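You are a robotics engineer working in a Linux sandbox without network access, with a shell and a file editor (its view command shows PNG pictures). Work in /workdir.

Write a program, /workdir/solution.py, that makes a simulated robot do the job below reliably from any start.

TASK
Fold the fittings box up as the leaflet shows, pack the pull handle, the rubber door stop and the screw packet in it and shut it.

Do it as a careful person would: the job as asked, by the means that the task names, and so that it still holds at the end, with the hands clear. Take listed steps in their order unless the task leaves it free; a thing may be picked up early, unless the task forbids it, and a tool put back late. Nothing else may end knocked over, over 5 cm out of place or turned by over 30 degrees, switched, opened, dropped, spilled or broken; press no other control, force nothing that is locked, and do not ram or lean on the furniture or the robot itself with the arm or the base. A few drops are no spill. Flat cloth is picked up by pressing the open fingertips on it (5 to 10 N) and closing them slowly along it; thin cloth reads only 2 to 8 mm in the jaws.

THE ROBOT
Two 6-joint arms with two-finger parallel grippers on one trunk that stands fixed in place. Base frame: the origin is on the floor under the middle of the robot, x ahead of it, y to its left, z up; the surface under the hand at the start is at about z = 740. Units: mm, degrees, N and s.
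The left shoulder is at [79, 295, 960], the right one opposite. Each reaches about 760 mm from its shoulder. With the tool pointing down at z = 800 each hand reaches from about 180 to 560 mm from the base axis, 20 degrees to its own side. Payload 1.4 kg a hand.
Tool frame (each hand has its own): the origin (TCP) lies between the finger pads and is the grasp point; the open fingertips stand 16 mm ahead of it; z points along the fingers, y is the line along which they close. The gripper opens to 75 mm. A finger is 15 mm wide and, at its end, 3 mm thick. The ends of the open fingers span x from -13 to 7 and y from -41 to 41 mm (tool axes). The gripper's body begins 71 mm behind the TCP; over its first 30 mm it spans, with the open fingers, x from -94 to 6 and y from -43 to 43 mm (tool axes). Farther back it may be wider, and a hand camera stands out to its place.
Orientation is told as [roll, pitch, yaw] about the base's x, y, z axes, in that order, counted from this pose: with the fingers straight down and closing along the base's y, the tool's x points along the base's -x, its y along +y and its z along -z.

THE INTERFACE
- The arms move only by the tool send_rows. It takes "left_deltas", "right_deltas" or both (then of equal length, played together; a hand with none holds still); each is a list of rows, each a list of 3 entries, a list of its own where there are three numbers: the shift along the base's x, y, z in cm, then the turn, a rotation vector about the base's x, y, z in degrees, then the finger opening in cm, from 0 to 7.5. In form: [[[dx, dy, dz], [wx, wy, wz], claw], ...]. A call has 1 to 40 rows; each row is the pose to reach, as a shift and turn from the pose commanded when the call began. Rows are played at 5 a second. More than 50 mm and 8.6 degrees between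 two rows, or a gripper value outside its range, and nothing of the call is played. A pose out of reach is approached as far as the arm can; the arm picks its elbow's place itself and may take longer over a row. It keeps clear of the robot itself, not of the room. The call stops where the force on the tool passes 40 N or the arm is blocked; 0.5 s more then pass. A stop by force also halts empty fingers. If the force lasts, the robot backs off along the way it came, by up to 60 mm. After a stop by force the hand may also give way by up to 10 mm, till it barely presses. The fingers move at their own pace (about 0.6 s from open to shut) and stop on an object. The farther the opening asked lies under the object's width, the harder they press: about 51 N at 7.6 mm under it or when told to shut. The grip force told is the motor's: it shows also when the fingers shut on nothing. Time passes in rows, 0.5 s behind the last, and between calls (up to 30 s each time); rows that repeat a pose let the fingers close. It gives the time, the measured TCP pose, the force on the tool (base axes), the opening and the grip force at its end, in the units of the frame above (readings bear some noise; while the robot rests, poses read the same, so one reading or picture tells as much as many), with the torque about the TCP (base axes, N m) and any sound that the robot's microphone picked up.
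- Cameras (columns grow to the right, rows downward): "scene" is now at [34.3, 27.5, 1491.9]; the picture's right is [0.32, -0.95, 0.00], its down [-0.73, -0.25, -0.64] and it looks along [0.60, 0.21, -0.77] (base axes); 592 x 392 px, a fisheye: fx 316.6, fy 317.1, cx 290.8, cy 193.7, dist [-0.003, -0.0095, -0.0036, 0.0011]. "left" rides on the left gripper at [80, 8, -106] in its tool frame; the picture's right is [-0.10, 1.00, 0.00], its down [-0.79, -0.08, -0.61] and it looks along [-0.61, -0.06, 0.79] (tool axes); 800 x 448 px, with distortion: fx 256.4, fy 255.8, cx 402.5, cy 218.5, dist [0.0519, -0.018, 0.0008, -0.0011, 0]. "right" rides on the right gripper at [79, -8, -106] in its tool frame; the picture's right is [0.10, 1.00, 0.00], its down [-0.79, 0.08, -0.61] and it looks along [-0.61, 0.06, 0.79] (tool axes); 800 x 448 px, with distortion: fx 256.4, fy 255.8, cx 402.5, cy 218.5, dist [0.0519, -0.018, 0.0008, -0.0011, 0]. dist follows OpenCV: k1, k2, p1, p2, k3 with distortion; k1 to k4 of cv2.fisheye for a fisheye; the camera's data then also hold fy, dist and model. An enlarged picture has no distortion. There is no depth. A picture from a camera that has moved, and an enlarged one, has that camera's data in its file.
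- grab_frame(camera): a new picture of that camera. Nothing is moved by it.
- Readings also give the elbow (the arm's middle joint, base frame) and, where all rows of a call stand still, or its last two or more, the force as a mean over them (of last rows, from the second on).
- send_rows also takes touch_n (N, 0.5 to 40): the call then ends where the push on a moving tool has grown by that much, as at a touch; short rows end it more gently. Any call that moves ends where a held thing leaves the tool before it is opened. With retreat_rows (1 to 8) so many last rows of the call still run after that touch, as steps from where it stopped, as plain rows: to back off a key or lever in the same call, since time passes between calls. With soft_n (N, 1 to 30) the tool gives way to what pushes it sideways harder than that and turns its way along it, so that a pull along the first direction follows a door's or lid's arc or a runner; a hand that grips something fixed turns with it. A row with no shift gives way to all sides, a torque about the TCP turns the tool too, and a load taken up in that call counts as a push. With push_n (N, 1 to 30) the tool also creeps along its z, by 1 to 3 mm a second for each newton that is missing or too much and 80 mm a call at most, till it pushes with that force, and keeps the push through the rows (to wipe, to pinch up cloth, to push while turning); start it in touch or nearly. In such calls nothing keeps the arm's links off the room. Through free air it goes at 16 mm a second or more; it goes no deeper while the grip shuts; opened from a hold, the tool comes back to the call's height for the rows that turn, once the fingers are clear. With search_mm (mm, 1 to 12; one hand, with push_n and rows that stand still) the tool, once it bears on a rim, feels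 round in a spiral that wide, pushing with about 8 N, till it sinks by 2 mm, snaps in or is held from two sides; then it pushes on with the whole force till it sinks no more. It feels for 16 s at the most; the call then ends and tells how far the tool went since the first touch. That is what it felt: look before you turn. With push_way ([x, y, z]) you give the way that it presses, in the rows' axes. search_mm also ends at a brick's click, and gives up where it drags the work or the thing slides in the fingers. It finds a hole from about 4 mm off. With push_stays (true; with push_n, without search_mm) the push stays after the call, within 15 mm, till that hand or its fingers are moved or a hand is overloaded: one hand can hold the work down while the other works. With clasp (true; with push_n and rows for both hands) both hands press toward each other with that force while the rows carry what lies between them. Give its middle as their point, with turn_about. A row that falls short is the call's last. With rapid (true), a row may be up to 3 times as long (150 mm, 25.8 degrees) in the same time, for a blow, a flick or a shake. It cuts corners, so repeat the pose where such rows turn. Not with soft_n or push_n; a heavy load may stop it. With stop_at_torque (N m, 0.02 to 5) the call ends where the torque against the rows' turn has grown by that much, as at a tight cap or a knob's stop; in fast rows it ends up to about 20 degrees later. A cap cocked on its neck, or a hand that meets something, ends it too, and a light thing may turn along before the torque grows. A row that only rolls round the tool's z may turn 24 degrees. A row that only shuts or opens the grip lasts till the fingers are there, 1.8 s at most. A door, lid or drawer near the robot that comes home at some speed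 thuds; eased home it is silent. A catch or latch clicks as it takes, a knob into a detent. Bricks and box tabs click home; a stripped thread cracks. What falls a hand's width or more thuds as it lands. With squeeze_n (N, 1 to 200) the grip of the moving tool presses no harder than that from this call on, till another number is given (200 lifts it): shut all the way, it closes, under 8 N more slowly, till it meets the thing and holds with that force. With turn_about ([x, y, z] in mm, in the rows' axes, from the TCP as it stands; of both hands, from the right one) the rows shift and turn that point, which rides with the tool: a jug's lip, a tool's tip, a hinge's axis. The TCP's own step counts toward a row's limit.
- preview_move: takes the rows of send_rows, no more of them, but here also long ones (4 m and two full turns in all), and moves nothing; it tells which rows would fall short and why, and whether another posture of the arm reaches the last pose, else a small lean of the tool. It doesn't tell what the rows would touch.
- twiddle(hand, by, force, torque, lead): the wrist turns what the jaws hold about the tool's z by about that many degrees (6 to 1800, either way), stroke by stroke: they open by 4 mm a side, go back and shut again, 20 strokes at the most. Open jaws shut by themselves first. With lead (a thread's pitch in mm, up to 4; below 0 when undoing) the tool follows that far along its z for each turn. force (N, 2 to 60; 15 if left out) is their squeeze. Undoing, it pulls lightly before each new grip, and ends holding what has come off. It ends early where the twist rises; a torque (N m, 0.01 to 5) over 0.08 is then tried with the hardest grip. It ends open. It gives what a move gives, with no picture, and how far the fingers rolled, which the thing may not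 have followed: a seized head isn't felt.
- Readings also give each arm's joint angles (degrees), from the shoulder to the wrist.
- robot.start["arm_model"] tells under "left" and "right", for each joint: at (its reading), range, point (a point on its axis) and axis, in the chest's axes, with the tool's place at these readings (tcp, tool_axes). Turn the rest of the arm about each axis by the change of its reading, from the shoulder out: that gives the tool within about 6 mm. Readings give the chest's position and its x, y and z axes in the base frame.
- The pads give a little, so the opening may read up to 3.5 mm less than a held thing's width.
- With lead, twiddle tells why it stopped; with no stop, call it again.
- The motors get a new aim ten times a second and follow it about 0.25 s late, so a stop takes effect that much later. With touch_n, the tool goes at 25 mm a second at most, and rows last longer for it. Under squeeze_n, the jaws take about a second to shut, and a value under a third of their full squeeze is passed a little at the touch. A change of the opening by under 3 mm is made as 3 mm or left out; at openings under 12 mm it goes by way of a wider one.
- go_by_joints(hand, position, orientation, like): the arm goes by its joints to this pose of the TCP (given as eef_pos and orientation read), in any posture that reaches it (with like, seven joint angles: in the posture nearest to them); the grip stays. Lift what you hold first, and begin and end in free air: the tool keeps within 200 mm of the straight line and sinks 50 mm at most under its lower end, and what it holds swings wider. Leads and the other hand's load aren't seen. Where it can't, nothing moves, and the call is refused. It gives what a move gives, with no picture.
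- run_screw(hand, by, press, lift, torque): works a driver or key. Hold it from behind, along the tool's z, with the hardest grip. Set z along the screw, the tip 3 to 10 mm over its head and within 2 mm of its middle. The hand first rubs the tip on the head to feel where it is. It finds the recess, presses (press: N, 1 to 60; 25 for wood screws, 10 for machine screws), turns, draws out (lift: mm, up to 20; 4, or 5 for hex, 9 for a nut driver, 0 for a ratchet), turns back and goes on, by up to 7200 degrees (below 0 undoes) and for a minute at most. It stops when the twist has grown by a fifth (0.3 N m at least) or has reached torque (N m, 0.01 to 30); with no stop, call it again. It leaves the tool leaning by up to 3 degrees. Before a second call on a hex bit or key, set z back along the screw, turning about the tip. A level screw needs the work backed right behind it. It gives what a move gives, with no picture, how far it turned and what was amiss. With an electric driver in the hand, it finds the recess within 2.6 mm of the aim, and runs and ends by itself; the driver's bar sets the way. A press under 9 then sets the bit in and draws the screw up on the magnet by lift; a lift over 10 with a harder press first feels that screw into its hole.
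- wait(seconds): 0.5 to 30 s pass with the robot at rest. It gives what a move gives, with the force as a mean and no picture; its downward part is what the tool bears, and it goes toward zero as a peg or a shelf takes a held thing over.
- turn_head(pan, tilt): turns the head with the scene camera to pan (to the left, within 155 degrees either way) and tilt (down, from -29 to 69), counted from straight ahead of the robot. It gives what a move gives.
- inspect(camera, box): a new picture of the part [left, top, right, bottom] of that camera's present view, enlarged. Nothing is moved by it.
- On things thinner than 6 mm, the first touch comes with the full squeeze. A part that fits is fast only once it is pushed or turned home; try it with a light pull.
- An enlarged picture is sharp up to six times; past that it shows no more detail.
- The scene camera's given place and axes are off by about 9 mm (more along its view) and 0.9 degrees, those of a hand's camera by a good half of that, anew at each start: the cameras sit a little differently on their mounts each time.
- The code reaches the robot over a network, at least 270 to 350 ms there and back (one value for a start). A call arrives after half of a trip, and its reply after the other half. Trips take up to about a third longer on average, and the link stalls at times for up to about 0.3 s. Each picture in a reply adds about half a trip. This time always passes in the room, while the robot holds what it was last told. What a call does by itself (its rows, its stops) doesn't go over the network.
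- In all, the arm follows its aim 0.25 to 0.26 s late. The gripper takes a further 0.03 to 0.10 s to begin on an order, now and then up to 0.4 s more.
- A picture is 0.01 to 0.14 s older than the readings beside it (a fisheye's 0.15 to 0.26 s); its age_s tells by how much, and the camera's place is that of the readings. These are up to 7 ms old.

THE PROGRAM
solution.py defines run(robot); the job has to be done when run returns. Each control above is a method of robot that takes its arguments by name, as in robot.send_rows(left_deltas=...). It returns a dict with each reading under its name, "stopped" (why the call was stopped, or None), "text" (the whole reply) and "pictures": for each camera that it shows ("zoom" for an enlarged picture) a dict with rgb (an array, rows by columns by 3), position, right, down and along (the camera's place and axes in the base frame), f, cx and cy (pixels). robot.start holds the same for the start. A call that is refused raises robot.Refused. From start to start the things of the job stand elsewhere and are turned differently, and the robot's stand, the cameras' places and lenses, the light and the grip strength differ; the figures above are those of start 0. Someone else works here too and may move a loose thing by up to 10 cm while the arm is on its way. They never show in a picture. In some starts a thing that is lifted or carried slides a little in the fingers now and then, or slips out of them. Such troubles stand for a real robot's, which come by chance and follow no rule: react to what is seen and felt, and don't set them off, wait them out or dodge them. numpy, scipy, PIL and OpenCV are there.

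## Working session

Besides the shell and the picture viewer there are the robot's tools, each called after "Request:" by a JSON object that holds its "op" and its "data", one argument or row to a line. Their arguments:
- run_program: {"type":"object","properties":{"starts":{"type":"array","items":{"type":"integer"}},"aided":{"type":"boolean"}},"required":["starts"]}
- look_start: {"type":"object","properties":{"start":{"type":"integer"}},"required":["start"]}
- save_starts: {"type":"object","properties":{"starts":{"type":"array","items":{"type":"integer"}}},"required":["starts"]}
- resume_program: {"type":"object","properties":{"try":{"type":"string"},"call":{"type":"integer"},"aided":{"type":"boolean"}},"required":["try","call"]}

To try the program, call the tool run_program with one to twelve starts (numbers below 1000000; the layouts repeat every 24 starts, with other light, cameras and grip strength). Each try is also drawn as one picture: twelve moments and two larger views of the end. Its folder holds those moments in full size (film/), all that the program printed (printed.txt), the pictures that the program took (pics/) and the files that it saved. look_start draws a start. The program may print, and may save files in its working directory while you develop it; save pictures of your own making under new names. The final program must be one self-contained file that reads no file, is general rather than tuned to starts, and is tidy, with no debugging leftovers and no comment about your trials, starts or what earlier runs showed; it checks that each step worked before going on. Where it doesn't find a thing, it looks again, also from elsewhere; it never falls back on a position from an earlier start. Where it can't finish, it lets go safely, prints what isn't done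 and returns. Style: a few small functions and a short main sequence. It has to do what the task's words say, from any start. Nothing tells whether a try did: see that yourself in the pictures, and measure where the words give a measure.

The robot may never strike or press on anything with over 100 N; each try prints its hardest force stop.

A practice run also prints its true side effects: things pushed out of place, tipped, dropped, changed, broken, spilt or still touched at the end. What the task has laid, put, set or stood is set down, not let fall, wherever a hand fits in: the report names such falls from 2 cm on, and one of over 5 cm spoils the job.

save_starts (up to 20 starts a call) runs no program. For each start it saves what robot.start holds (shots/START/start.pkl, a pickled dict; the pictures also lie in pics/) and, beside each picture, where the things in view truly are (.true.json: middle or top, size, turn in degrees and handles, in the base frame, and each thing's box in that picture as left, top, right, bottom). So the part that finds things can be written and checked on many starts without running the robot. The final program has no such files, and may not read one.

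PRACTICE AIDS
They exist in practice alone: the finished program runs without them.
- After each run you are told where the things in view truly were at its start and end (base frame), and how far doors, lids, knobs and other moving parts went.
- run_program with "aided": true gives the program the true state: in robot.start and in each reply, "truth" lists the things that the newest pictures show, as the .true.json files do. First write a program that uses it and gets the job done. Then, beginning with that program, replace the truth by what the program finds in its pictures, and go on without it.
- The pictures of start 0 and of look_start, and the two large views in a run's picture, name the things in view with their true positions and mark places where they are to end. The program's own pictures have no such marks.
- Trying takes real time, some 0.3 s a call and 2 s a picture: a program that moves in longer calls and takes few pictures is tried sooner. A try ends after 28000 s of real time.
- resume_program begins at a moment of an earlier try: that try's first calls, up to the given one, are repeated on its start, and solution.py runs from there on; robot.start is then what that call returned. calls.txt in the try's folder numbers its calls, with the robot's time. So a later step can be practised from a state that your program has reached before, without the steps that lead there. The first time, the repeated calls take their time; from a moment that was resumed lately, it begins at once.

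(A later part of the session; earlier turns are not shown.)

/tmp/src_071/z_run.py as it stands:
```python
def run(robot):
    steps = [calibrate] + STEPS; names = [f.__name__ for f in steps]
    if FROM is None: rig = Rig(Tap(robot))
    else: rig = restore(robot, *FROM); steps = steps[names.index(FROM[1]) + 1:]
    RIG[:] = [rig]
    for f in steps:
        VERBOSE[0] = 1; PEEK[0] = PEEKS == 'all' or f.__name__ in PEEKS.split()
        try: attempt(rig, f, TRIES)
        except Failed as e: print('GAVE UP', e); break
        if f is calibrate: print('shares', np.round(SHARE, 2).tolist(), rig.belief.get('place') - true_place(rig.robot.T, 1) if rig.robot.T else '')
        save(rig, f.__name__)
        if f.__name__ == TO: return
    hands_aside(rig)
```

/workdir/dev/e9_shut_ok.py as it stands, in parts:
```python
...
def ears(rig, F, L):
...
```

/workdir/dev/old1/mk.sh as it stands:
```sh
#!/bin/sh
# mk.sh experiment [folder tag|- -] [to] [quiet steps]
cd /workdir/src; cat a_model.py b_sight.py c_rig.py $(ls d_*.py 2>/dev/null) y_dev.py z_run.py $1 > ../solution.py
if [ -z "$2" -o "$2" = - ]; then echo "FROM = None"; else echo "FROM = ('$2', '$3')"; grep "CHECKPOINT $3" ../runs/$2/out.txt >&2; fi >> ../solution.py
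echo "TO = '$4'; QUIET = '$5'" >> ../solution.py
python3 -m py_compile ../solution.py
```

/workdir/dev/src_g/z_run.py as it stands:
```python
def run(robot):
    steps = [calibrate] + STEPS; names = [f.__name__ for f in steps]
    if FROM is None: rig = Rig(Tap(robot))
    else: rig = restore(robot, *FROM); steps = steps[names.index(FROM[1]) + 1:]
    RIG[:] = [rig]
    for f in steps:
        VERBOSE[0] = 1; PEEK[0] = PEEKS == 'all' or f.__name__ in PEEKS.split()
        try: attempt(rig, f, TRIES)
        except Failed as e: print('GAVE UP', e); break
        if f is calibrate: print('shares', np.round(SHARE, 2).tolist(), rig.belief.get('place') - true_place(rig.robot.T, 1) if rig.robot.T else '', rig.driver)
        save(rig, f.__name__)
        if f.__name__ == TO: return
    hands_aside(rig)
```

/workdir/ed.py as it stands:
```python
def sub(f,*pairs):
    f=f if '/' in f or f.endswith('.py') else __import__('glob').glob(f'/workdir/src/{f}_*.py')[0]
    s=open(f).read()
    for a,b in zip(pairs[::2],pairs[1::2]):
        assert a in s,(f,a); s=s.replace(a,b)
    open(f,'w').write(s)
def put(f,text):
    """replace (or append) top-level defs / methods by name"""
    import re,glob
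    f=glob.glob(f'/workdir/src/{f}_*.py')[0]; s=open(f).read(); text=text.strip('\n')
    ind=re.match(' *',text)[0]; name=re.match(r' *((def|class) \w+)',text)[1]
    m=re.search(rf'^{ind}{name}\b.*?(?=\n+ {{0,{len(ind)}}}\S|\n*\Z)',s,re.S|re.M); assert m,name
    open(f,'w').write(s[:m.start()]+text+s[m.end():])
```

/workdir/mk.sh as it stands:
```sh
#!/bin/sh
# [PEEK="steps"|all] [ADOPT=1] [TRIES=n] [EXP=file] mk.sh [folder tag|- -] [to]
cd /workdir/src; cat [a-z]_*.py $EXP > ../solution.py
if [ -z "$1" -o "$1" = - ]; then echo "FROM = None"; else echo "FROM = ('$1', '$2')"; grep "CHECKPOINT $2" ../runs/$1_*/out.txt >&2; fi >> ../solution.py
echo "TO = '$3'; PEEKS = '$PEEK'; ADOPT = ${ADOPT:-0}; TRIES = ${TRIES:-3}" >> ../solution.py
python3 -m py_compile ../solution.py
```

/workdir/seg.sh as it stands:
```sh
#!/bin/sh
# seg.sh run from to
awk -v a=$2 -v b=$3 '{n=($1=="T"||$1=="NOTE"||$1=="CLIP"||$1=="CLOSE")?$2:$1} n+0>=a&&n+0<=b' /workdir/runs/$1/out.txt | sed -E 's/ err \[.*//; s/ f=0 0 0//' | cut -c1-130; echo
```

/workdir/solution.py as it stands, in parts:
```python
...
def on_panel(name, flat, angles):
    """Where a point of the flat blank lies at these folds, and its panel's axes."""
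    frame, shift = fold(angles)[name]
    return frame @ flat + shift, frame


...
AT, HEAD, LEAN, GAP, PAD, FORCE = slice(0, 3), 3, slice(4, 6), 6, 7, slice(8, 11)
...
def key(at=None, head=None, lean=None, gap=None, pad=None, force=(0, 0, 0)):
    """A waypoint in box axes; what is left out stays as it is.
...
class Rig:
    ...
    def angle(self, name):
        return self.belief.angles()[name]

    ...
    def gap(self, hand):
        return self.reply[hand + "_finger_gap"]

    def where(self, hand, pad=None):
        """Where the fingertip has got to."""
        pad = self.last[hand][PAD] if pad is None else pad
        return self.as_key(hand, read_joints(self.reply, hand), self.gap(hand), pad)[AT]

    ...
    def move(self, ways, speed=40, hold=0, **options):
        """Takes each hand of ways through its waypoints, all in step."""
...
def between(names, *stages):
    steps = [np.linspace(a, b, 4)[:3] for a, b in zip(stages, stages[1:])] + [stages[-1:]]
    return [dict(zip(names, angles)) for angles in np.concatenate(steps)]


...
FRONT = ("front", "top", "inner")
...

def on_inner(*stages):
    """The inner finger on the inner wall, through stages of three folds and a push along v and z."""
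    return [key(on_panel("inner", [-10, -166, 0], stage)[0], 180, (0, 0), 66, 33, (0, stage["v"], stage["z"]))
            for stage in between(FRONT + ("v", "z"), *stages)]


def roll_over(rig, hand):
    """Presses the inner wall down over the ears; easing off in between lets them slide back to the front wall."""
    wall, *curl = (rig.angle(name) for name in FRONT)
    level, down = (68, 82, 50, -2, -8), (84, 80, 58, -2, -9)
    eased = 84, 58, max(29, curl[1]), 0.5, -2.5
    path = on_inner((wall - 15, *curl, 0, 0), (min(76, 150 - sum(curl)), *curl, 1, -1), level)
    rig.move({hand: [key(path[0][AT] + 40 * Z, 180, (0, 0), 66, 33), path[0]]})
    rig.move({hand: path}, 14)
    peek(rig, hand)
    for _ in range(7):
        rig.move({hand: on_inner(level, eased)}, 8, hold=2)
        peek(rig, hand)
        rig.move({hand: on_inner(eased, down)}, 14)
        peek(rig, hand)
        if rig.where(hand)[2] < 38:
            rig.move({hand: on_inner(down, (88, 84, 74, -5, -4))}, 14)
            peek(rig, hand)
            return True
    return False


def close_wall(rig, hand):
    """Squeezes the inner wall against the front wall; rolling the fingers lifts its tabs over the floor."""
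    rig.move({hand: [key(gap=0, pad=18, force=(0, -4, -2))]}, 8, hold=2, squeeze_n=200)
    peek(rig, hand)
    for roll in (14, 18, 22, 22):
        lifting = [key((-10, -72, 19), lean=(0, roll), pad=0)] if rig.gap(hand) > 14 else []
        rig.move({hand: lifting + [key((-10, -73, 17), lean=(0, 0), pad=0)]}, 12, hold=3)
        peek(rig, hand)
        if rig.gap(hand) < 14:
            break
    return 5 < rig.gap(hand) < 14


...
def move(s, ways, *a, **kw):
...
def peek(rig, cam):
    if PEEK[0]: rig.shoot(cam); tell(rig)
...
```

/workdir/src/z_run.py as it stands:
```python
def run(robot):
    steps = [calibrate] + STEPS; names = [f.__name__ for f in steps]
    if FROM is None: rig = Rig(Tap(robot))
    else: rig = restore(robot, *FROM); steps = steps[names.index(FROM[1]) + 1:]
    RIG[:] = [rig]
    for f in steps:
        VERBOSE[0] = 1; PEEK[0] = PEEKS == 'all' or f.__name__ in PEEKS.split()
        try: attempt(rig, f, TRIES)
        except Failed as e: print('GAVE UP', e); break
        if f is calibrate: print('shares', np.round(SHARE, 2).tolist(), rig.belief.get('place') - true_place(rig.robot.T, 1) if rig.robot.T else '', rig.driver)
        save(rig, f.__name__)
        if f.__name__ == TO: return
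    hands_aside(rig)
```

Request:
{"op": "resume_program", "data": {
  "try": "121_start310",
  "call": 154,
  "aided": true
}}

```text
start 310: the program ran to its end; ended at 552 s after 68 calls; force stops 0; side effects: none; picture: runs/126_start310/film.png
truly, at the start (base frame, mm): fittings box middle [349.0, -89.0, 741.0], turned 0.0 degrees; pull handle middle [471.0, 269.0, 750.0], turned -55.0 degrees; fittings box inside top [349.0, -87.0, 743.0], turned 0.0 degrees; rubber door stop middle [320.0, 283.0, 750.0], turned 121.0 degrees; screw packet middle [300.0, -382.0, 750.0], turned 68.0 degrees; fittings box front wall middle [350.0, -190.0, 741.0], turned to -0.0 degrees (shut 90.0, open 0.0); fittings box lid middle [348.0, 108.0, 741.0], turned to 0.0 degrees (shut 90.0, open 0.0); fittings box wall top middle [350.0, -218.0, 741.0], turned to -0.0 degrees (shut 90.0, open 0.0); fittings box inner wall middle [350.0, -246.0, 741.0], turned to -0.0 degrees (shut 90.0, open 0.0); fittings box left lid wing middle [232.0, 111.0, 741.0], turned to 0.0 degrees (shut 90.0, open 0.0); fittings box lid flap middle [347.0, 200.0, 741.0], turned to 0.0 degrees (shut 90.0, open 0.0); fittings box back wall middle [349.0, 12.0, 741.0], turned to -0.0 degrees (shut 90.0, open 0.0); fittings box right front ear middle [476.0, -191.0, 741.0], turned to -0.0 degrees (shut 90.0, open 0.0); fittings box left front ear middle [224.0, -192.0, 741.0], turned to -0.0 degrees (shut 90.0, open 0.0); fittings box left back ear middle [223.0, 11.0, 741.0], turned to 0.0 degrees (shut 90.0, open 0.0); fittings box right lid wing middle [464.0, 112.0, 741.0], turned to 0.0 degrees (shut 90.0, open 0.0)
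truly, at the end (base frame, mm): fittings box middle [402.0, -94.0, 742.0], turned -2.0 degrees; pull handle middle [495.0, 272.0, 748.0], turned 0.0 degrees; fittings box inside top [402.0, -93.0, 743.0], turned -2.0 degrees; rubber door stop middle [320.0, 283.0, 750.0], turned 121.0 degrees; screw packet middle [300.0, -382.0, 750.0], turned 68.0 degrees; electric cross screwdriver middle [434.0, 470.0, 899.0], turned -90.0 degrees; way bar (green end pushed in: it drives in; red: o middle [429.0, 470.0, 848.0], slid to 5.0 (shut -5.0, open 5.0); hanger screw middle [320.0, 478.0, 762.0], turned 0.0 degrees; hanger screw middle [320.0, 453.0, 762.0], turned 0.0 degrees; hanger screw middle [320.0, 503.0, 762.0], turned 0.0 degrees; hanger screw middle [320.0, 528.0, 762.0], turned 0.0 degrees; screw block middle [320.0, 490.0, 750.0], turned -90.0 degrees; electric cross screwdriver shaft middle [435.0, 470.0, 795.0], turned to -0.0 degrees (shut 0.0, open 360.0); tool block middle [435.0, 470.0, 775.0], turned -90.0 degrees; nylon wheel middle [250.0, 730.0, 745.0], turned -90.0 degrees; fittings box inner wall middle [397.0, -201.0, 809.0], turned to 20.8 degrees (shut 90.0, open 0.0)
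truly, parts that move: fittings box front wall turns from 90 (shut) to 0 (open) degrees: -0 at the start, -0.1 to 88.9 on the way, 48.4 at the end; fittings box lid turns from 90 (shut) to 0 (open) degrees: 0 at the start, 0 to 0 on the way, -0 at the end; fittings box wall top turns from 90 (shut) to 0 (open) degrees: -0 at the start, -0.3 to 85.6 on the way, 30.2 at the end; fittings box inner wall turns from 90 (shut) to 0 (open) degrees: -0 at the start, -1 to 74.3 on the way, 20.8 at the end; fittings box left lid wing turns from 90 (shut) to 0 (open) degrees: 0 at the start, 0 to 0 on the way, 0 at the end; fittings box lid flap turns from 90 (shut) to 0 (open) degrees: 0 at the start, 0 to 0 on the way, 0 at the end; fittings box back wall turns from 90 (shut) to 0 (open) degrees: -0 at the start, -0 to -0 on the way, 0 at the end; fittings box right front ear turns from 90 (shut) to 0 (open) degrees: -0 at the start, -0.9 to 137.4 on the way, 74 at the end
```

```bash
cd /workdir && ./seg.sh $(ls runs | tail -1) 154 260
```

```text
155 l at=-15 55 13 o=180 0 -45 d=-3 1 -2 F=1 -1 -2 g=0
156 l at=-15 55 3 o=180 0 -45 d=-5 3 -4 f=0 0 -22 F=1 0 -24 g=0
   T 157 fs=70 fbe=88 ns=72 nfe=76 nbe=91 x=402 y=-94 yaw=-2 | saw  fit 0.87
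158 r at=-25 -121 13 o=180 0 2 d=-1 1 0 F=-1 -1 -2 g=65
159 r at=-25 -121 3 o=180 0 2 d=-4 2 -3 f=0 4 -23 F=1 1 -26 g=56
160 r at=-25 -125 3 o=180 0 -24 d=-4 1 -2 f=0 2 -18 F=3 5 -19 g=50
161 r at=-25 -125 3 o=180 0 -38 d=-4 -2 -2 f=0 1 -15 F=1 3 -15 g=43
162 r at=-25 -121 48 o=180 0 0 d=-2 -1 -1 F=-4 -1 1 g=65
163 r at=-20 -188 2 o=177 11 35 d=-4 1 -1 F=0 0 -4 g=70
164 r at=-20 -67 88 o=180 10 0 d=-2 -5 2 f=0 1 -1 F=4 4 -2 g=70
165 r at=-20 -67 88 o=180 10 0 d=-3 3 2 f=0 3 -1 F=4 4 -4 g=70
   T 166 front=85 top=9 inner=26 ffe=88 nfe=88 
167 r at=-20 -163 110 o=180 10 0 d=0 -1 0 F=0 0 2 g=70
168 r at=0 -205 115 o=180 0 0 d=1 0 0 F=6 0 1 g=70
   T 169 front=42 top=1 inner=14 ffe=74 nfe=76 | saw front=40 top=14(1) inner=6(14) fit 0.90
170 r at=-18 -152 98 o=177 10 30 d=-2 -1 0 F=-2 -1 1 g=43
171 r at=-18 -113 31 o=177 10 30 d=-2 0 -1 F=0 1 -3 g=43
172 r at=-18 -113 31 o=177 10 30 d=-1 0 0 F=2 0 0 g=10
   T 174 top=13 inner=8 
175 r at=-18 -119 28 o=184 11 -41 d=-1 4 5 F=4 2 -4 g=3
   T 176 front=35 top=86 inner=12 
177 r at=-18 -110 35 o=180 10 -5 d=0 -4 0 F=-2 -2 0 g=3
178 r at=-18 -103 112 o=180 10 -5 d=2 1 0 F=0 0 3 g=36
179 r at=0 -205 115 o=180 0 0 d=1 -1 0 F=6 0 1 g=36
   T 180 front=38 top=46 inner=10 | saw front=44(38) top=35(46) inner=15(10) fit 0.91
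181 r at=-10 -130 64 o=180 0 0 d=-3 -1 0 F=0 1 -2 g=66
182 r at=-10 -57 41 o=180 0 0 d=3 15 14 f=0 -2 -8 F=-1 -5 -15 g=66
   T 183 front=79 top=82 inner=27 fs=92 ffe=117 ns=91 nfe=109 
184 r at=-10 -43 61 o=180 0 0 d=2 -5 -1 f=0 0 -2 F=-1 2 2 g=66
   T 185 front=70 top=77 inner=24 fs=84 ffe=95 ns=85 nfe=89 
186 r at=-10 -49 31 o=180 0 0 d=3 2 11 f=0 -2 -9 F=-1 -2 -18 g=66
   T 187 front=76 top=68 inner=52 fs=92 ffe=97 ns=90 nfe=92 
188 r at=-10 -43 61 o=180 0 0 d=2 -3 -3 f=0 0 -2 F=0 2 2 g=66
   T 189 front=72 inner=35 fs=85 ffe=87 ns=85 nfe=87 
190 r at=-10 -49 31 o=180 0 0 d=3 2 8 f=0 -2 -9 F=0 -2 -15 g=66
   T 191 front=77 top=61 inner=62 fs=90 ffe=89 ns=90 nfe=89 
192 r at=-10 -43 61 o=180 0 0 d=2 -2 -3 f=0 0 -2 F=0 1 2 g=66
   T 193 front=71 top=62 inner=42 fs=84 ffe=87 ns=84 nfe=87 
194 r at=-10 -49 31 o=180 0 0 d=3 4 7 f=0 -2 -9 F=1 -2 -16 g=66
   T 195 front=77 top=53 inner=71 fs=90 ffe=89 ns=90 nfe=89 
196 r at=-10 -43 61 o=180 0 0 d=2 -2 -4 f=0 0 -2 F=-1 0 2 g=66
   T 197 front=69 top=61 inner=47 fs=85 ffe=87 ns=85 nfe=87 
198 r at=-10 -49 31 o=180 0 0 d=3 3 10 f=0 -2 -9 F=0 -2 -18 g=66
   T 199 front=74 top=51 inner=71 fs=90 ffe=89 ns=90 nfe=89 
200 r at=-10 -43 61 o=180 0 0 d=2 -2 -3 f=0 0 -2 F=-1 1 1 g=66
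   T 201 front=67 top=60 inner=48 fs=85 ffe=86 ns=85 nfe=86 
202 r at=-10 -49 31 o=180 0 0 d=3 3 11 f=0 -2 -9 F=-2 0 -20 g=66
   T 203 front=72 top=48 inner=74 fs=90 ffe=90 ns=90 nfe=90 
204 r at=-10 -43 61 o=180 0 0 d=2 -3 -2 f=0 0 -2 F=0 0 2 g=66
   T 205 front=65 top=59 inner=50 fs=85 ffe=86 ns=85 nfe=86 
206 r at=-10 -49 31 o=180 0 0 d=3 3 13 f=0 -2 -9 F=-1 -2 -20 g=66
   T 207 front=69 top=49 inner=72 fs=90 ffe=90 ns=90 nfe=90 
208 r at=-10 -43 61 o=180 0 0 d=2 -2 -3 f=0 0 -2 F=0 1 2 g=66
   T 209 front=65 top=59 inner=51 fs=86 ffe=86 ns=86 nfe=86 
210 r at=-10 -49 31 o=180 0 0 d=-12 -14 -19 f=0 -2 -9 F=0 0 -2 g=66
   T 211 front=43 top=46 inner=41 fs=75 ffe=74 ns=79 nfe=76 
212 r at=-10 -56 22 o=180 0 0 d=-16 -24 -15 f=0 -5 -4 F=-1 -1 -1 g=66
   T 213 front=40 
214 r at=-10 -71 22 o=180 0 0 d=-12 7 15 f=0 -4 -2 F=3 -3 -4 g=2
   T 215 front=85 top=7 inner=-1 fs=71 ffe=88 ns=74 nfe=88 
216 r at=-10 -73 17 o=180 0 0 d=-14 -3 19 F=8 3 -12 g=2
   T 217 front=89 top=4 ffe=89 
218 r at=-10 -73 17 o=180 0 0 d=-8 -8 3 F=0 2 -5 g=37
219 r at=0 -205 115 o=180 0 0 d=1 0 0 F=1 -1 2 g=36
   T 220 front=48 top=30 inner=21 nfe=76 | saw front=48 top=35(30) inner=15(21) ns=70(74) fs=70 nfe=78 ffe=74 fit 1.00
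221 l at=0 335 115 o=180 0 0 d=0 -1 1 F=1 1 2 g=0
222 l at=-205 558 250 o=182 0 0 d=0 2 1 F=2 3 2 g=0
222 r at=-165 -382 250 o=182 0 0 d=-1 0 0 F=2 -3 3 g=36
```

```bash
cd /workdir; cp src/g_shut.py dev/g_shut_125.py; cat > /tmp/e.py <<'E'
import sys; sys.path.insert(0,'/workdir')
from ed import *
put('f','''
def on_inner(*stages):
    """The inner finger on the inner wall, through stages of three folds, a push along v and z, a lean and a gap."""
    return [key(on_panel("inner", [-10, -166, 0], stage)[0], 180, (0, stage["lean"]), stage["gap"], stage["gap"] / 2,
                (0, stage["v"], stage["z"])) for stage in between(FRONT + ("v", "z", "lean", "gap"), *stages)]
''')
put('f','''
def roll_over(rig, hand):
    """Presses the inner wall down over the ears.

    Easing off in between lets them slide back to the front wall, which the outer finger pushes upright."""
    wall, *curl = (rig.angle(name) for name in FRONT)
    pressed, eased, down = (68, 82, 50, -2, -8, 20, 62), (88, 58, 29, 5, -2.5, 28, 43), (88, 80, 54, 2, -9, 5, 35)
    path = on_inner((wall - 15, *curl, 0, 0, 0, 62), (min(76, 150 - sum(curl)), *curl, 1, -1, 0, 62), pressed)
    rig.move({hand: [key(path[0][AT] + 40 * Z, 180, (0, 0), 62, 31), path[0]]})
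    rig.move({hand: path}, 14)
    peek(rig, hand)
    for _ in range(7):
        rig.move({hand: on_inner(pressed, eased)}, 10, hold=2)
        peek(rig, hand)
        rig.move({hand: on_inner(eased, down)}, 14)
        peek(rig, hand)
        if rig.where(hand)[2] < 40:
            rig.move({hand: on_inner(down, (90, 84, 74, -3, -4, 0, 26))}, 14)
            peek(rig, hand)
            return True
        pressed = down
    return False
''')
sub('f','[key(gap=0, pad=18, force=(0, -4, -2))]','[key((-10, -76, 22), gap=0, pad=0, force=(0, -6, -2))]')
E
python3 /tmp/e.py && PEEK=fold_front TRIES=1 ./mk.sh 121 fold_front_ears fold_front 2>/dev/null; grep -c '"lean", "gap"' solution.py
```

```text
1
```

Request:
{"op": "resume_program", "data": {
  "try": "121_start310",
  "call": 154,
  "aided": true
}}

```text
start 310: the program ran to its end; ended at 562 s after 62 calls; force stops 0; side effects: none; picture: runs/127_start310/film.png
truly, at the start (base frame, mm): fittings box middle [349.0, -89.0, 741.0], turned 0.0 degrees; pull handle middle [471.0, 269.0, 750.0], turned -55.0 degrees; fittings box inside top [349.0, -87.0, 743.0], turned 0.0 degrees; rubber door stop middle [320.0, 283.0, 750.0], turned 121.0 degrees; screw packet middle [300.0, -382.0, 750.0], turned 68.0 degrees; fittings box front wall middle [350.0, -190.0, 741.0], turned to -0.0 degrees (shut 90.0, open 0.0); fittings box lid middle [348.0, 108.0, 741.0], turned to 0.0 degrees (shut 90.0, open 0.0); fittings box wall top middle [350.0, -218.0, 741.0], turned to -0.0 degrees (shut 90.0, open 0.0); fittings box inner wall middle [350.0, -246.0, 741.0], turned to -0.0 degrees (shut 90.0, open 0.0); fittings box left lid wing middle [232.0, 111.0, 741.0], turned to 0.0 degrees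 (shut 90.0, open 0.0); fittings box lid flap middle [347.0, 200.0, 741.0], turned to 0.0 degrees (shut 90.0, open 0.0); fittings box back wall middle [349.0, 12.0, 741.0], turned to -0.0 degrees (shut 90.0, open 0.0); fittings box right front ear middle [476.0, -191.0, 741.0], turned to -0.0 degrees (shut 90.0, open 0.0); fittings box left front ear middle [224.0, -192.0, 741.0], turned to -0.0 degrees (shut 90.0, open 0.0); fittings box left back ear middle [223.0, 11.0, 741.0], turned to 0.0 degrees (shut 90.0, open 0.0); fittings box right lid wing middle [464.0, 112.0, 741.0], turned to 0.0 degrees (shut 90.0, open 0.0)
truly, at the end (base frame, mm): fittings box middle [402.0, -96.0, 741.0], turned -3.0 degrees; pull handle middle [495.0, 272.0, 748.0], turned 0.0 degrees; fittings box inside top [402.0, -94.0, 743.0], turned -3.0 degrees; rubber door stop middle [320.0, 283.0, 750.0], turned 121.0 degrees; screw packet middle [300.0, -382.0, 750.0], turned 68.0 degrees; fittings box lid flap middle [416.0, 193.0, 742.0], turned to 0.0 degrees (shut 90.0, open 0.0); fittings box wall top middle [398.0, -169.0, 791.0], turned to 87.8 degrees (shut 90.0, open 0.0); fittings box front wall middle [398.0, -172.0, 766.0], turned to 89.4 degrees (shut 90.0, open 0.0); fittings box inner wall middle [398.0, -165.0, 767.0], turned to 91.4 degrees (shut 90.0, open 0.0); fittings box left front ear middle [326.0, -165.0, 766.0], turned to 89.6 degrees (shut 90.0, open 0.0); fittings box right front ear middle [471.0, -173.0, 766.0], turned to 89.6 degrees (shut 90.0, open 0.0); fittings box lid middle [412.0, 101.0, 741.0], turned to 0.0 degrees (shut 90.0, open 0.0); fittings box right lid wing middle [527.0, 99.0, 742.0], turned to 0.0 degrees (shut 90.0, open 0.0); fittings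 box left lid wing middle [296.0, 110.0, 742.0], turned to 0.0 degrees (shut 90.0, open 0.0); tool block middle [435.0, 470.0, 775.0], turned -90.0 degrees; fittings box left side middle [300.0, -91.0, 766.0], turned to 89.2 degrees (shut 90.0, open 0.0)
truly, parts that move: fittings box front wall turns from 90 (shut) to 0 (open) degrees: -0 at the start, -0.1 to 92.9 on the way, 89.4 at the end; fittings box lid turns from 90 (shut) to 0 (open) degrees: 0 at the start, 0 to 0 on the way, 0 at the end; fittings box wall top turns from 90 (shut) to 0 (open) degrees: -0 at the start, -0.1 to 97.7 on the way, 87.8 at the end; fittings box inner wall turns from 90 (shut) to 0 (open) degrees: -0 at the start, -0 to 109.5 on the way, 91.4 at the end; fittings box left lid wing turns from 90 (shut) to 0 (open) degrees: 0 at the start, 0 to 0 on the way, 0 at the end; fittings box lid flap turns from 90 (shut) to 0 (open) degrees: 0 at the start, 0 to 0 on the way, 0 at the end; fittings box back wall turns from 90 (shut) to 0 (open) degrees: -0 at the start, -0 to 0.3 on the way, 0 at the end; fittings box right front ear turns from 90 (shut) to 0 (open) degrees: -0 at the start, -0 to 125.5 on the way, 89.6 at the end
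```

```bash
cd /workdir && ./seg.sh $(ls runs | tail -1) 179 260
```

```text
179 r at=0 -205 115 o=180 0 0 d=1 0 0 F=6 0 1 g=36
   T 180 front=38 top=44 inner=10 | saw front=40 top=35(44) inner=15(10) fit 0.93
181 r at=-10 -135 60 o=180 0 0 d=-1 -1 1 F=0 1 -2 g=62
182 r at=-10 -57 41 o=180 0 20 d=1 15 15 f=0 -2 -8 F=-1 -5 -14 g=62
   T 183 front=84 top=65 inner=24 fs=79 ffe=120 ns=80 nfe=117 
184 r at=-10 -39 59 o=180 0 28 d=0 2 0 f=0 5 -2 F=-4 3 0 g=45
   T 185 front=87 inner=22 fs=80 
186 r at=-10 -46 31 o=180 0 5 d=2 7 21 f=0 2 -9 F=3 6 -20 g=36
   T 187 front=93 top=61 inner=26 fs=83 ffe=126 ns=83 nfe=122 
188 r at=-10 -39 59 o=180 0 28 d=0 4 1 f=0 5 -2 F=-5 2 0 g=42
   T 189 inner=20 fs=82 ffe=113 nfe=105 
190 r at=-10 -46 31 o=180 0 5 d=2 6 19 f=0 2 -9 F=3 6 -19 g=36
   T 191 top=56 inner=38 fs=85 
192 r at=-10 -39 59 o=180 0 28 d=0 4 -1 f=0 5 -2 F=-4 1 0 g=44
   T 193 front=91 top=61 inner=24 ffe=104 nfe=96 
194 r at=-10 -46 31 o=180 0 5 d=-1 4 -6 f=0 2 -9 F=4 2 -6 g=35
   T 195 top=96 inner=40 fs=90 ffe=93 ns=90 nfe=93 
NOTE 196 ['stopped in row 4 (right hand): the held thing left the tool; the commanded pose is now the measured one']
197 r at=-10 -56 21 o=180 0 0 d=-1 1 -1 f=0 -3 -4 F=4 -1 -5 g=25
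   T 198 top=98 inner=58 ffe=90 nfe=90 
199 r at=-10 -76 22 o=180 0 0 d=-1 4 0 f=0 -6 -2 F=-3 -7 0 g=15
   T 200 top=71 inner=110 fs=88 ns=88 
201 r at=-10 -73 17 o=180 0 0 d=-2 0 3 F=5 2 -2 g=9
   T 202 top=73 inner=107 y=-96 
NOTE 203 ['heard: click, click']
203 r at=-12 -71 21 o=180 0 -14 d=-1 -4 -1 f=0 -3 -8 F=2 4 -9 g=14
   T 204 top=81 inner=100 
205 r at=-12 -71 21 o=180 0 -14 d=0 -3 -10 f=0 0 -8 F=-2 1 1 g=22
   T 206 inner=98 
207 r at=-12 -71 21 o=180 0 0 d=-2 -3 0 F=-4 -2 2 g=36
209 r at=0 -205 115 o=180 0 0 d=1 -2 1 F=-2 -1 3 g=36
   T 210  | saw front=90 top=80 inner=100 ns=90 fs=90 nfe=90 ffe=90 fit 1.00
211 r at=0 -60 63 o=92 0 48 d=-2 -1 -1 F=0 1 -2 g=60
212 r at=0 -60 52 o=92 0 48 d=-3 -2 -3 f=0 0 -27 F=3 4 -30 g=60
   T 213 top=88 inner=91 
215 l at=0 335 115 o=181 0 0 d=1 4 0 F=4 -1 1 g=0
216 r at=0 -205 115 o=92 0 0 d=1 0 -1 F=0 2 2 g=60
```

```bash
cd /workdir; cat > /tmp/e.py <<'E'
import sys; sys.path.insert(0,'/workdir')
from ed import *
sub('f','(68, 82, 50, -2, -8, 20, 62), (88, 58, 29, 5, -2.5, 28, 43), (88, 80, 54, 2, -9, 5, 35)','(68, 82, 50, -2, -8, 0, 62), (88, 50, 20, 4, -1, 36, 45), (84, 80, 58, -1, -9, 0, 40)',
'(90, 84, 74, -3, -4, 0, 26)','(88, 84, 74, -5, -4, 0, 40)','[2] < 40:','[2] < 38:')
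E
python3 /tmp/e.py && PEEK=fold_front TRIES=1 ./mk.sh 121 fold_front_ears fold_front 2>/dev/null; grep -c '4, -1, 36, 45' solution.py
```

```text
1
```

Request:
{"op": "resume_program", "data": {
  "try": "121_start310",
  "call": 154,
  "aided": true
}}

```text
start 310: the program ran to its end; ended at 544 s after 51 calls; force stops 0; side effects: none; picture: runs/128_start310/film.png
truly, at the start (base frame, mm): fittings box middle [349.0, -89.0, 741.0], turned 0.0 degrees; pull handle middle [471.0, 269.0, 750.0], turned -55.0 degrees; fittings box inside top [349.0, -87.0, 743.0], turned 0.0 degrees; rubber door stop middle [320.0, 283.0, 750.0], turned 121.0 degrees; screw packet middle [300.0, -382.0, 750.0], turned 68.0 degrees; fittings box front wall middle [350.0, -190.0, 741.0], turned to -0.0 degrees (shut 90.0, open 0.0); fittings box lid middle [348.0, 108.0, 741.0], turned to 0.0 degrees (shut 90.0, open 0.0); fittings box wall top middle [350.0, -218.0, 741.0], turned to -0.0 degrees (shut 90.0, open 0.0); fittings box inner wall middle [350.0, -246.0, 741.0], turned to -0.0 degrees (shut 90.0, open 0.0); fittings box left lid wing middle [232.0, 111.0, 741.0], turned to 0.0 degrees (shut 90.0, open 0.0); fittings box lid flap middle [347.0, 200.0, 741.0], turned to 0.0 degrees (shut 90.0, open 0.0); fittings box back wall middle [349.0, 12.0, 741.0], turned to -0.0 degrees (shut 90.0, open 0.0); fittings box right front ear middle [476.0, -191.0, 741.0], turned to -0.0 degrees (shut 90.0, open 0.0); fittings box left front ear middle [224.0, -192.0, 741.0], turned to -0.0 degrees (shut 90.0, open 0.0); fittings box left back ear middle [223.0, 11.0, 741.0], turned to 0.0 degrees (shut 90.0, open 0.0); fittings box right lid wing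 middle [464.0, 112.0, 741.0], turned to 0.0 degrees (shut 90.0, open 0.0)
truly, at the end (base frame, mm): fittings box middle [401.0, -97.0, 742.0], turned -3.0 degrees; pull handle middle [495.0, 272.0, 748.0], turned 0.0 degrees; fittings box inside top [402.0, -95.0, 743.0], turned -3.0 degrees; rubber door stop middle [320.0, 283.0, 750.0], turned 121.0 degrees; screw packet middle [300.0, -382.0, 750.0], turned 68.0 degrees; fittings box lid flap middle [416.0, 192.0, 742.0], turned to 0.0 degrees (shut 90.0, open 0.0); fittings box wall top middle [398.0, -170.0, 791.0], turned to 87.6 degrees (shut 90.0, open 0.0); fittings box front wall middle [397.0, -173.0, 766.0], turned to 89.4 degrees (shut 90.0, open 0.0); fittings box inner wall middle [398.0, -166.0, 767.0], turned to 91.6 degrees (shut 90.0, open 0.0); fittings box left front ear middle [325.0, -166.0, 766.0], turned to 89.6 degrees (shut 90.0, open 0.0); fittings box right front ear middle [470.0, -174.0, 766.0], turned to 89.6 degrees (shut 90.0, open 0.0); fittings box lid middle [412.0, 100.0, 741.0], turned to -0.0 degrees (shut 90.0, open 0.0); fittings box right lid wing middle [527.0, 97.0, 742.0], turned to 0.0 degrees (shut 90.0, open 0.0); fittings box left lid wing middle [296.0, 109.0, 742.0], turned to 0.0 degrees (shut 90.0, open 0.0); fittings box left side middle [300.0, -91.0, 766.0], turned to 89.1 degrees (shut 90.0, open 0.0); tool block middle [435.0, 470.0, 775.0], turned -90.0 degrees
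truly, parts that move: fittings box front wall turns from 90 (shut) to 0 (open) degrees: -0 at the start, -0.1 to 90.6 on the way, 89.4 at the end; fittings box lid turns from 90 (shut) to 0 (open) degrees: 0 at the start, 0 to 0 on the way, -0 at the end; fittings box wall top turns from 90 (shut) to 0 (open) degrees: -0 at the start, -0.4 to 98 on the way, 87.6 at the end; fittings box inner wall turns from 90 (shut) to 0 (open) degrees: -0 at the start, -0 to 104.5 on the way, 91.6 at the end; fittings box left lid wing turns from 90 (shut) to 0 (open) degrees: 0 at the start, 0 to 0 on the way, 0 at the end; fittings box lid flap turns from 90 (shut) to 0 (open) degrees: 0 at the start, 0 to 0 on the way, 0 at the end; fittings box back wall turns from 90 (shut) to 0 (open) degrees: -0 at the start, -0 to 0.5 on the way, 0 at the end; fittings box right front ear turns from 90 (shut) to 0 (open) degrees: -0 at the start, -0 to 121.6 on the way, 89.6 at the end
```

```bash
cd /workdir && ./seg.sh $(ls runs | tail -1) 180 260 | head -40
```

```text
   T 180 front=39 top=44 inner=11 | saw front=48(39) top=28(44) inner=12 fit 0.92
181 r at=-10 -132 66 o=180 0 0 d=-2 0 0 F=0 1 -3 g=62
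182 r at=-10 -57 41 o=180 0 0 d=2 16 15 f=0 -2 -8 F=0 -4 -16 g=62
   T 183 front=83 top=67 inner=27 fs=81 ffe=122 ns=81 nfe=118 
184 r at=-10 -43 69 o=180 0 36 d=-1 1 -2 f=0 4 -1 F=-2 3 -2 g=46
   T 185 top=57 inner=19 ffe=92 nfe=89 
186 r at=-10 -49 31 o=180 0 0 d=1 3 -6 f=0 -1 -9 F=3 1 -7 g=40
   T 187 front=90 top=98 inner=41 fs=90 ns=90 
188 r at=-10 -56 22 o=180 0 0 d=1 -1 -2 f=0 -5 -4 F=0 -6 -7 g=40
   T 189 inner=59 ffe=90 
190 r at=-10 -76 22 o=180 0 0 d=2 3 1 f=0 -6 -2 F=-5 -5 1 g=16
   T 191 top=81 inner=86 
192 r at=-10 -73 17 o=180 0 0 d=0 -1 4 F=6 2 -3 g=9
   T 193 top=76 inner=104 fs=89 ns=89 y=-97 
NOTE 194 ['heard: click, click']
194 r at=-10 -72 21 o=180 0 -14 d=-1 -4 -1 f=0 -3 -8 F=0 3 -9 g=14
   T 195 top=81 inner=99 
196 r at=-10 -72 21 o=180 0 -14 d=-1 -4 -11 f=0 0 -8 F=-3 -1 1 g=22
   T 197  
198 r at=-10 -72 21 o=180 0 0 d=-1 -1 0 F=-4 -4 2 g=36
199 r at=0 -205 115 o=180 0 0 d=1 1 0 F=0 -1 3 g=36
   T 200  | saw front=90 top=80 inner=100 ns=90 fs=90 nfe=90 ffe=90 fit 1.00
201 r at=0 -60 63 o=92 0 48 d=-2 0 -1 F=-1 0 -2 g=60
202 r at=0 -60 52 o=92 0 48 d=-5 -1 -5 f=0 0 -27 F=1 3 -31 g=60
   T 203 top=88 inner=92 
204 l at=0 335 115 o=181 0 0 d=0 -1 2 F=3 0 1 g=0
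205 r at=0 -205 115 o=92 0 0 d=0 1 0 F=0 1 3 g=60
```

```bash
cd /workdir; rm -rf dev/src_h; cp -r src dev/src_h; TRIES=4 ./mk.sh; tail -3 solution.py
```

```text
    hands_aside(rig)
FROM = None
TO = ''; PEEKS = ''; ADOPT = 0; TRIES = 4
```

Request:
{"op": "run_program", "data": {
  "starts": [299,302,304,309,313,315,316,324,325,326,327,328],
  "aided": true
}}

```text
start 299: the program ran to its end; ended at 1088 s after 374 calls; force stops 0; side effects: none; picture: runs/129_start299/film.png
truly, at the start (base frame, mm): fittings box middle [296.0, 37.0, 741.0], turned 13.0 degrees; pull handle middle [593.0, 356.0, 750.0], turned -10.0 degrees; fittings box inside top [296.0, 38.0, 743.0], turned 13.0 degrees; rubber door stop middle [417.0, 352.0, 750.0], turned -99.0 degrees; screw packet middle [410.0, -292.0, 750.0], turned 19.0 degrees; fittings box front wall middle [319.0, -62.0, 741.0], turned to -0.0 degrees (shut 90.0, open 0.0); fittings box wall top middle [326.0, -89.0, 741.0], turned to -0.0 degrees (shut 90.0, open 0.0); fittings box left front ear middle [197.0, -92.0, 741.0], turned to -0.0 degrees (shut 90.0, open 0.0); fittings box inner wall middle [332.0, -116.0, 741.0], turned to -0.0 degrees (shut 90.0, open 0.0); fittings box left side middle [173.0, 8.0, 741.0], turned to 0.0 degrees (shut 90.0, open 0.0); fittings box right lid wing middle [363.0, 258.0, 741.0], turned to 0.0 degrees (shut 90.0, open 0.0); fittings box lid middle [251.0, 229.0, 741.0], turned to 0.0 degrees (shut 90.0, open 0.0); fittings box lid flap middle [230.0, 318.0, 741.0], turned to 0.0 degrees (shut 90.0, open 0.0); fittings box back wall middle [273.0, 135.0, 741.0], turned to -0.0 degrees (shut 90.0, open 0.0); fittings box right back ear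 middle [396.0, 164.0, 741.0], turned to 0.0 degrees (shut 90.0, open 0.0); electric cross screwdriver middle [434.0, 520.0, 899.0], turned -90.0 degrees
truly, at the end (base frame, mm): fittings box middle [394.0, -83.0, 741.0], turned 0.0 degrees; rubber door stop middle [331.0, -91.0, 753.0], turned -133.0 degrees; electric cross screwdriver middle [434.0, 520.0, 899.0], turned -90.0 degrees; way bar (green end pushed in: it drives in; red: o middle [429.0, 520.0, 848.0], slid to 5.0 (shut -5.0, open 5.0); screw block middle [320.0, 540.0, 750.0], turned -90.0 degrees; electric cross screwdriver shaft middle [435.0, 520.0, 795.0], turned to -0.0 degrees (shut 0.0, open 360.0); tool block middle [435.0, 520.0, 775.0], turned -90.0 degrees; fittings box wall top middle [394.0, -156.0, 791.0], turned to 88.1 degrees (shut 90.0, open 0.0); fittings box front wall middle [394.0, -160.0, 766.0], turned to 89.4 degrees (shut 90.0, open 0.0); fittings box inner wall middle [394.0, -152.0, 767.0], turned to 91.0 degrees (shut 90.0, open 0.0); fittings box lid flap middle [394.0, -149.0, 764.0], turned to 87.6 degrees (shut 90.0, open 0.0)
truly, parts that move: fittings box front wall turns from 90 (shut) to 0 (open) degrees: -0 at the start, -0.1 to 90.5 on the way, 89.4 at the end; fittings box wall top turns from 90 (shut) to 0 (open) degrees: -0 at the start, -0 to 97.9 on the way, 88.1 at the end; fittings box left front ear turns from 90 (shut) to 0 (open) degrees: -0 at the start, -10 to 141.1 on the way, 89.6 at the end; fittings box inner wall turns from 90 (shut) to 0 (open) degrees: -0 at the start, -0 to 109.1 on the way, 91 at the end; fittings box left side turns from 90 (shut) to 0 (open) degrees: 0 at the start, 0 to 139.5 on the way, 89.5 at the end; fittings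 box right lid wing turns from 90 (shut) to 0 (open) degrees: 0 at the start, 0 to 172 on the way, 91.9 at the end; fittings box lid turns from 90 (shut) to 0 (open) degrees: 0 at the start, -1 to 92.6 on the way, 92.6 at the end; fittings box lid flap turns from 90 (shut) to 0 (open) degrees: 0 at the start, 0 to 113.5 on the way, 87.6 at the end

start 302: the program ran to its end; ended at 1005 s after 344 calls; force stops 0; side effects: none; picture: runs/129_start302/film.png
truly, at the start (base frame, mm): fittings box middle [417.0, -16.0, 741.0], turned -23.0 degrees; pull handle middle [546.0, 355.0, 750.0], turned -17.0 degrees; fittings box inside top [418.0, -15.0, 743.0], turned -23.0 degrees; rubber door stop middle [388.0, 324.0, 750.0], turned 51.0 degrees; screw packet middle [551.0, -348.0, 750.0], turned 57.0 degrees; fittings box left front ear middle [262.0, -63.0, 741.0], turned to -0.0 degrees (shut 90.0, open 0.0); fittings box front wall middle [378.0, -110.0, 741.0], turned to -0.0 degrees (shut 90.0, open 0.0); fittings box wall top middle [368.0, -136.0, 741.0], turned to 0.0 degrees (shut 90.0, open 0.0); fittings box inner wall middle [357.0, -161.0, 741.0], turned to 0.0 degrees (shut 90.0, open 0.0); fittings box left side middle [301.0, 32.0, 741.0], turned to 0.0 degrees (shut 90.0, open 0.0); electric cross screwdriver middle [484.0, 470.0, 899.0], turned -90.0 degrees; hanger screw middle [370.0, 503.0, 762.0], turned 0.0 degrees; hanger screw middle [370.0, 478.0, 762.0], turned 0.0 degrees; hanger screw middle [370.0, 528.0, 762.0], turned 0.0 degrees; hanger screw middle [370.0, 453.0, 762.0], turned 0.0 degrees; way bar (green end pushed in: it drives in; red: o middle [479.0, 470.0, 848.0], slid to 5.0 (shut -5.0, open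 5.0)
truly, at the end (base frame, mm): fittings box middle [382.0, -88.0, 741.0], turned -1.0 degrees; rubber door stop middle [324.0, -95.0, 753.0], turned 48.0 degrees; hanger screw middle [370.0, 478.0, 762.0], turned 0.0 degrees; hanger screw middle [370.0, 453.0, 762.0], turned 0.0 degrees; hanger screw middle [370.0, 503.0, 762.0], turned 0.0 degrees; electric cross screwdriver middle [484.0, 470.0, 899.0], turned -90.0 degrees; hanger screw middle [370.0, 528.0, 762.0], turned 0.0 degrees; screw block middle [370.0, 490.0, 750.0], turned -90.0 degrees; way bar (green end pushed in: it drives in; red: o middle [479.0, 470.0, 848.0], slid to 5.0 (shut -5.0, open 5.0); electric cross screwdriver shaft middle [485.0, 470.0, 795.0], turned to -0.0 degrees (shut 0.0, open 360.0); tool block middle [485.0, 470.0, 775.0], turned -90.0 degrees; fittings box wall top middle [381.0, -161.0, 791.0], turned to 88.0 degrees (shut 90.0, open 0.0); fittings box front wall middle [381.0, -165.0, 766.0], turned to 89.4 degrees (shut 90.0, open 0.0); fittings box inner wall middle [381.0, -157.0, 767.0], turned to 91.2 degrees (shut 90.0, open 0.0); fittings box lid flap middle [381.0, -154.0, 765.0], turned to 88.1 degrees (shut 90.0, open 0.0); nylon wheel middle [300.0, 805.0, 745.0], turned -90.0 degrees
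truly, parts that move: fittings box left front ear turns from 90 (shut) to 0 (open) degrees: -0 at the start, -8.9 to 139 on the way, 89.6 at the end; fittings box front wall turns from 90 (shut) to 0 (open) degrees: -0 at the start, -0.1 to 90.6 on the way, 89.4 at the end; fittings box wall top turns from 90 (shut) to 0 (open) degrees: 0 at the start, 0 to 97.5 on the way, 88 at the end; fittings box inner wall turns from 90 (shut) to 0 (open) degrees: 0 at the start, 0 to 109.4 on the way, 91.2 at the end; fittings box left side turns from 90 (shut) to 0 (open) degrees: 0 at the start, 0 to 139.1 on the way, 89.4 at the end; way bar (green end pushed in: it drives in; red: o slides from -5 (shut) to 5 (open) mm: 5 at the start, 5 to 5 on the way, 5 at the end; electric cross screwdriver shaft turns from 0 (shut) to 360 (open) degrees: -0 at the start, -0 to -0 on the way, -0 at the end; fittings box left lid wing turns from 90 (shut) to 0 (open) degrees: 0 at the start, 0 to 167.3 on the way, 87.8 at the end

start 304: the program ran to its end; ended at 1017 s after 351 calls; force stops 0; side effects: none; picture: runs/129_start304/film.png
truly, at the start (base frame, mm): fittings box middle [404.0, 161.0, 741.0], turned 176.0 degrees; pull handle middle [454.0, 377.0, 750.0], turned 19.0 degrees; fittings box inside top [404.0, 159.0, 743.0], turned 176.0 degrees; rubber door stop middle [410.0, 481.0, 750.0], turned 89.0 degrees; screw packet middle [599.0, -309.0, 750.0], turned -8.0 degrees; fittings box right lid wing middle [275.0, -31.0, 741.0], turned to 0.0 degrees (shut 90.0, open 0.0); fittings box right back ear middle [272.0, 69.0, 741.0], turned to 0.0 degrees (shut 90.0, open 0.0); fittings box lid middle [391.0, -36.0, 741.0], turned to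 0.0 degrees (shut 90.0, open 0.0); fittings box right front ear middle [285.0, 271.0, 741.0], turned to -0.0 degrees (shut 90.0, open 0.0); fittings box back wall middle [397.0, 60.0, 741.0], turned to -0.0 degrees (shut 90.0, open 0.0); fittings box lid flap middle [385.0, -127.0, 741.0], turned to 0.0 degrees (shut 90.0, open 0.0); fittings box right side middle [278.0, 169.0, 741.0], turned to 0.0 degrees (shut 90.0, open 0.0); fittings box front wall middle [411.0, 262.0, 741.0], turned to -0.0 degrees (shut 90.0, open 0.0); fittings box wall top middle [413.0, 290.0, 741.0], turned to -0.0 degrees (shut 90.0, open 0.0); fittings box inner wall middle [415.0, 317.0, 741.0], turned to -0.0 degrees (shut 90.0, open 0.0); fittings box left lid wing middle [506.0, -47.0, 741.0], turned to 0.0 degrees (shut 90.0, open 0.0)
truly, at the end (base frame, mm): fittings box middle [407.0, 86.0, 741.0], turned 179.0 degrees; rubber door stop middle [345.0, 109.0, 753.0], turned 44.0 degrees; screw packet middle [425.0, 100.0, 753.0], turned -1.0 degrees; electric cross screwdriver middle [484.0, 570.0, 899.0], turned -90.0 degrees; hanger screw middle [370.0, 553.0, 762.0], turned 0.0 degrees; hanger screw middle [370.0, 578.0, 762.0], turned 0.0 degrees; hanger screw middle [370.0, 603.0, 762.0], turned 0.0 degrees; way bar (green end pushed in: it drives in; red: o middle [479.0, 570.0, 848.0], slid to 5.0 (shut -5.0, open 5.0); screw block middle [370.0, 590.0, 750.0], turned -90.0 degrees; hanger screw middle [370.0, 628.0, 762.0], turned 0.0 degrees; electric cross screwdriver shaft middle [485.0, 570.0, 795.0], turned to -0.0 degrees (shut 0.0, open 360.0); tool block middle [485.0, 570.0, 775.0], turned -90.0 degrees; fittings box wall top middle [408.0, 159.0, 791.0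], turned to 88.1 degrees (shut 90.0, open 0.0); fittings box front wall middle [408.0, 163.0, 766.0], turned to 89.4 degrees (shut 90.0, open 0.0); fittings box inner wall middle [407.0, 156.0, 767.0], turned to 91.0 degrees (shut 90.0, open 0.0); fittings box lid flap middle [407.0, 152.0, 764.0], turned to 87.3 degrees (shut 90.0, open 0.0)
truly, parts that move: fittings box right lid wing turns from 90 (shut) to 0 (open) degrees: 0 at the start, 0 to 167.6 on the way, 89.1 at the end; fittings box right back ear turns from 90 (shut) to 0 (open) degrees: 0 at the start, -9.7 to 169.5 on the way, 89.6 at the end; fittings box lid turns from 90 (shut) to 0 (open) degrees: 0 at the start, -0.4 to 92.8 on the way, 92.8 at the end; fittings box right front ear turns from 90 (shut) to 0 (open) degrees: -0 at the start, -9.8 to 137.9 on the way, 89.6 at the end; fittings box back wall turns from 90 (shut) to 0 (open) degrees: -0 at the start, -0 to 90.6 on the way, 89.8 at the end; fittings box lid flap turns from 90 (shut) to 0 (open) degrees: 0 at the start, 0 to 110 on the way, 87.3 at the end; fittings box right side turns from 90 (shut) to 0 (open) degrees: 0 at the start, 0 to 139.3 on the way, 89.5 at the end; fittings box front wall turns from 90 (shut) to 0 (open) degrees: -0 at the start, -0.1 to 90.5 on the way, 89.4 at the end

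start 309: the program ran to its end; ended at 980 s after 340 calls; force stops 0; side effects: none; picture: runs/129_start309/film.png
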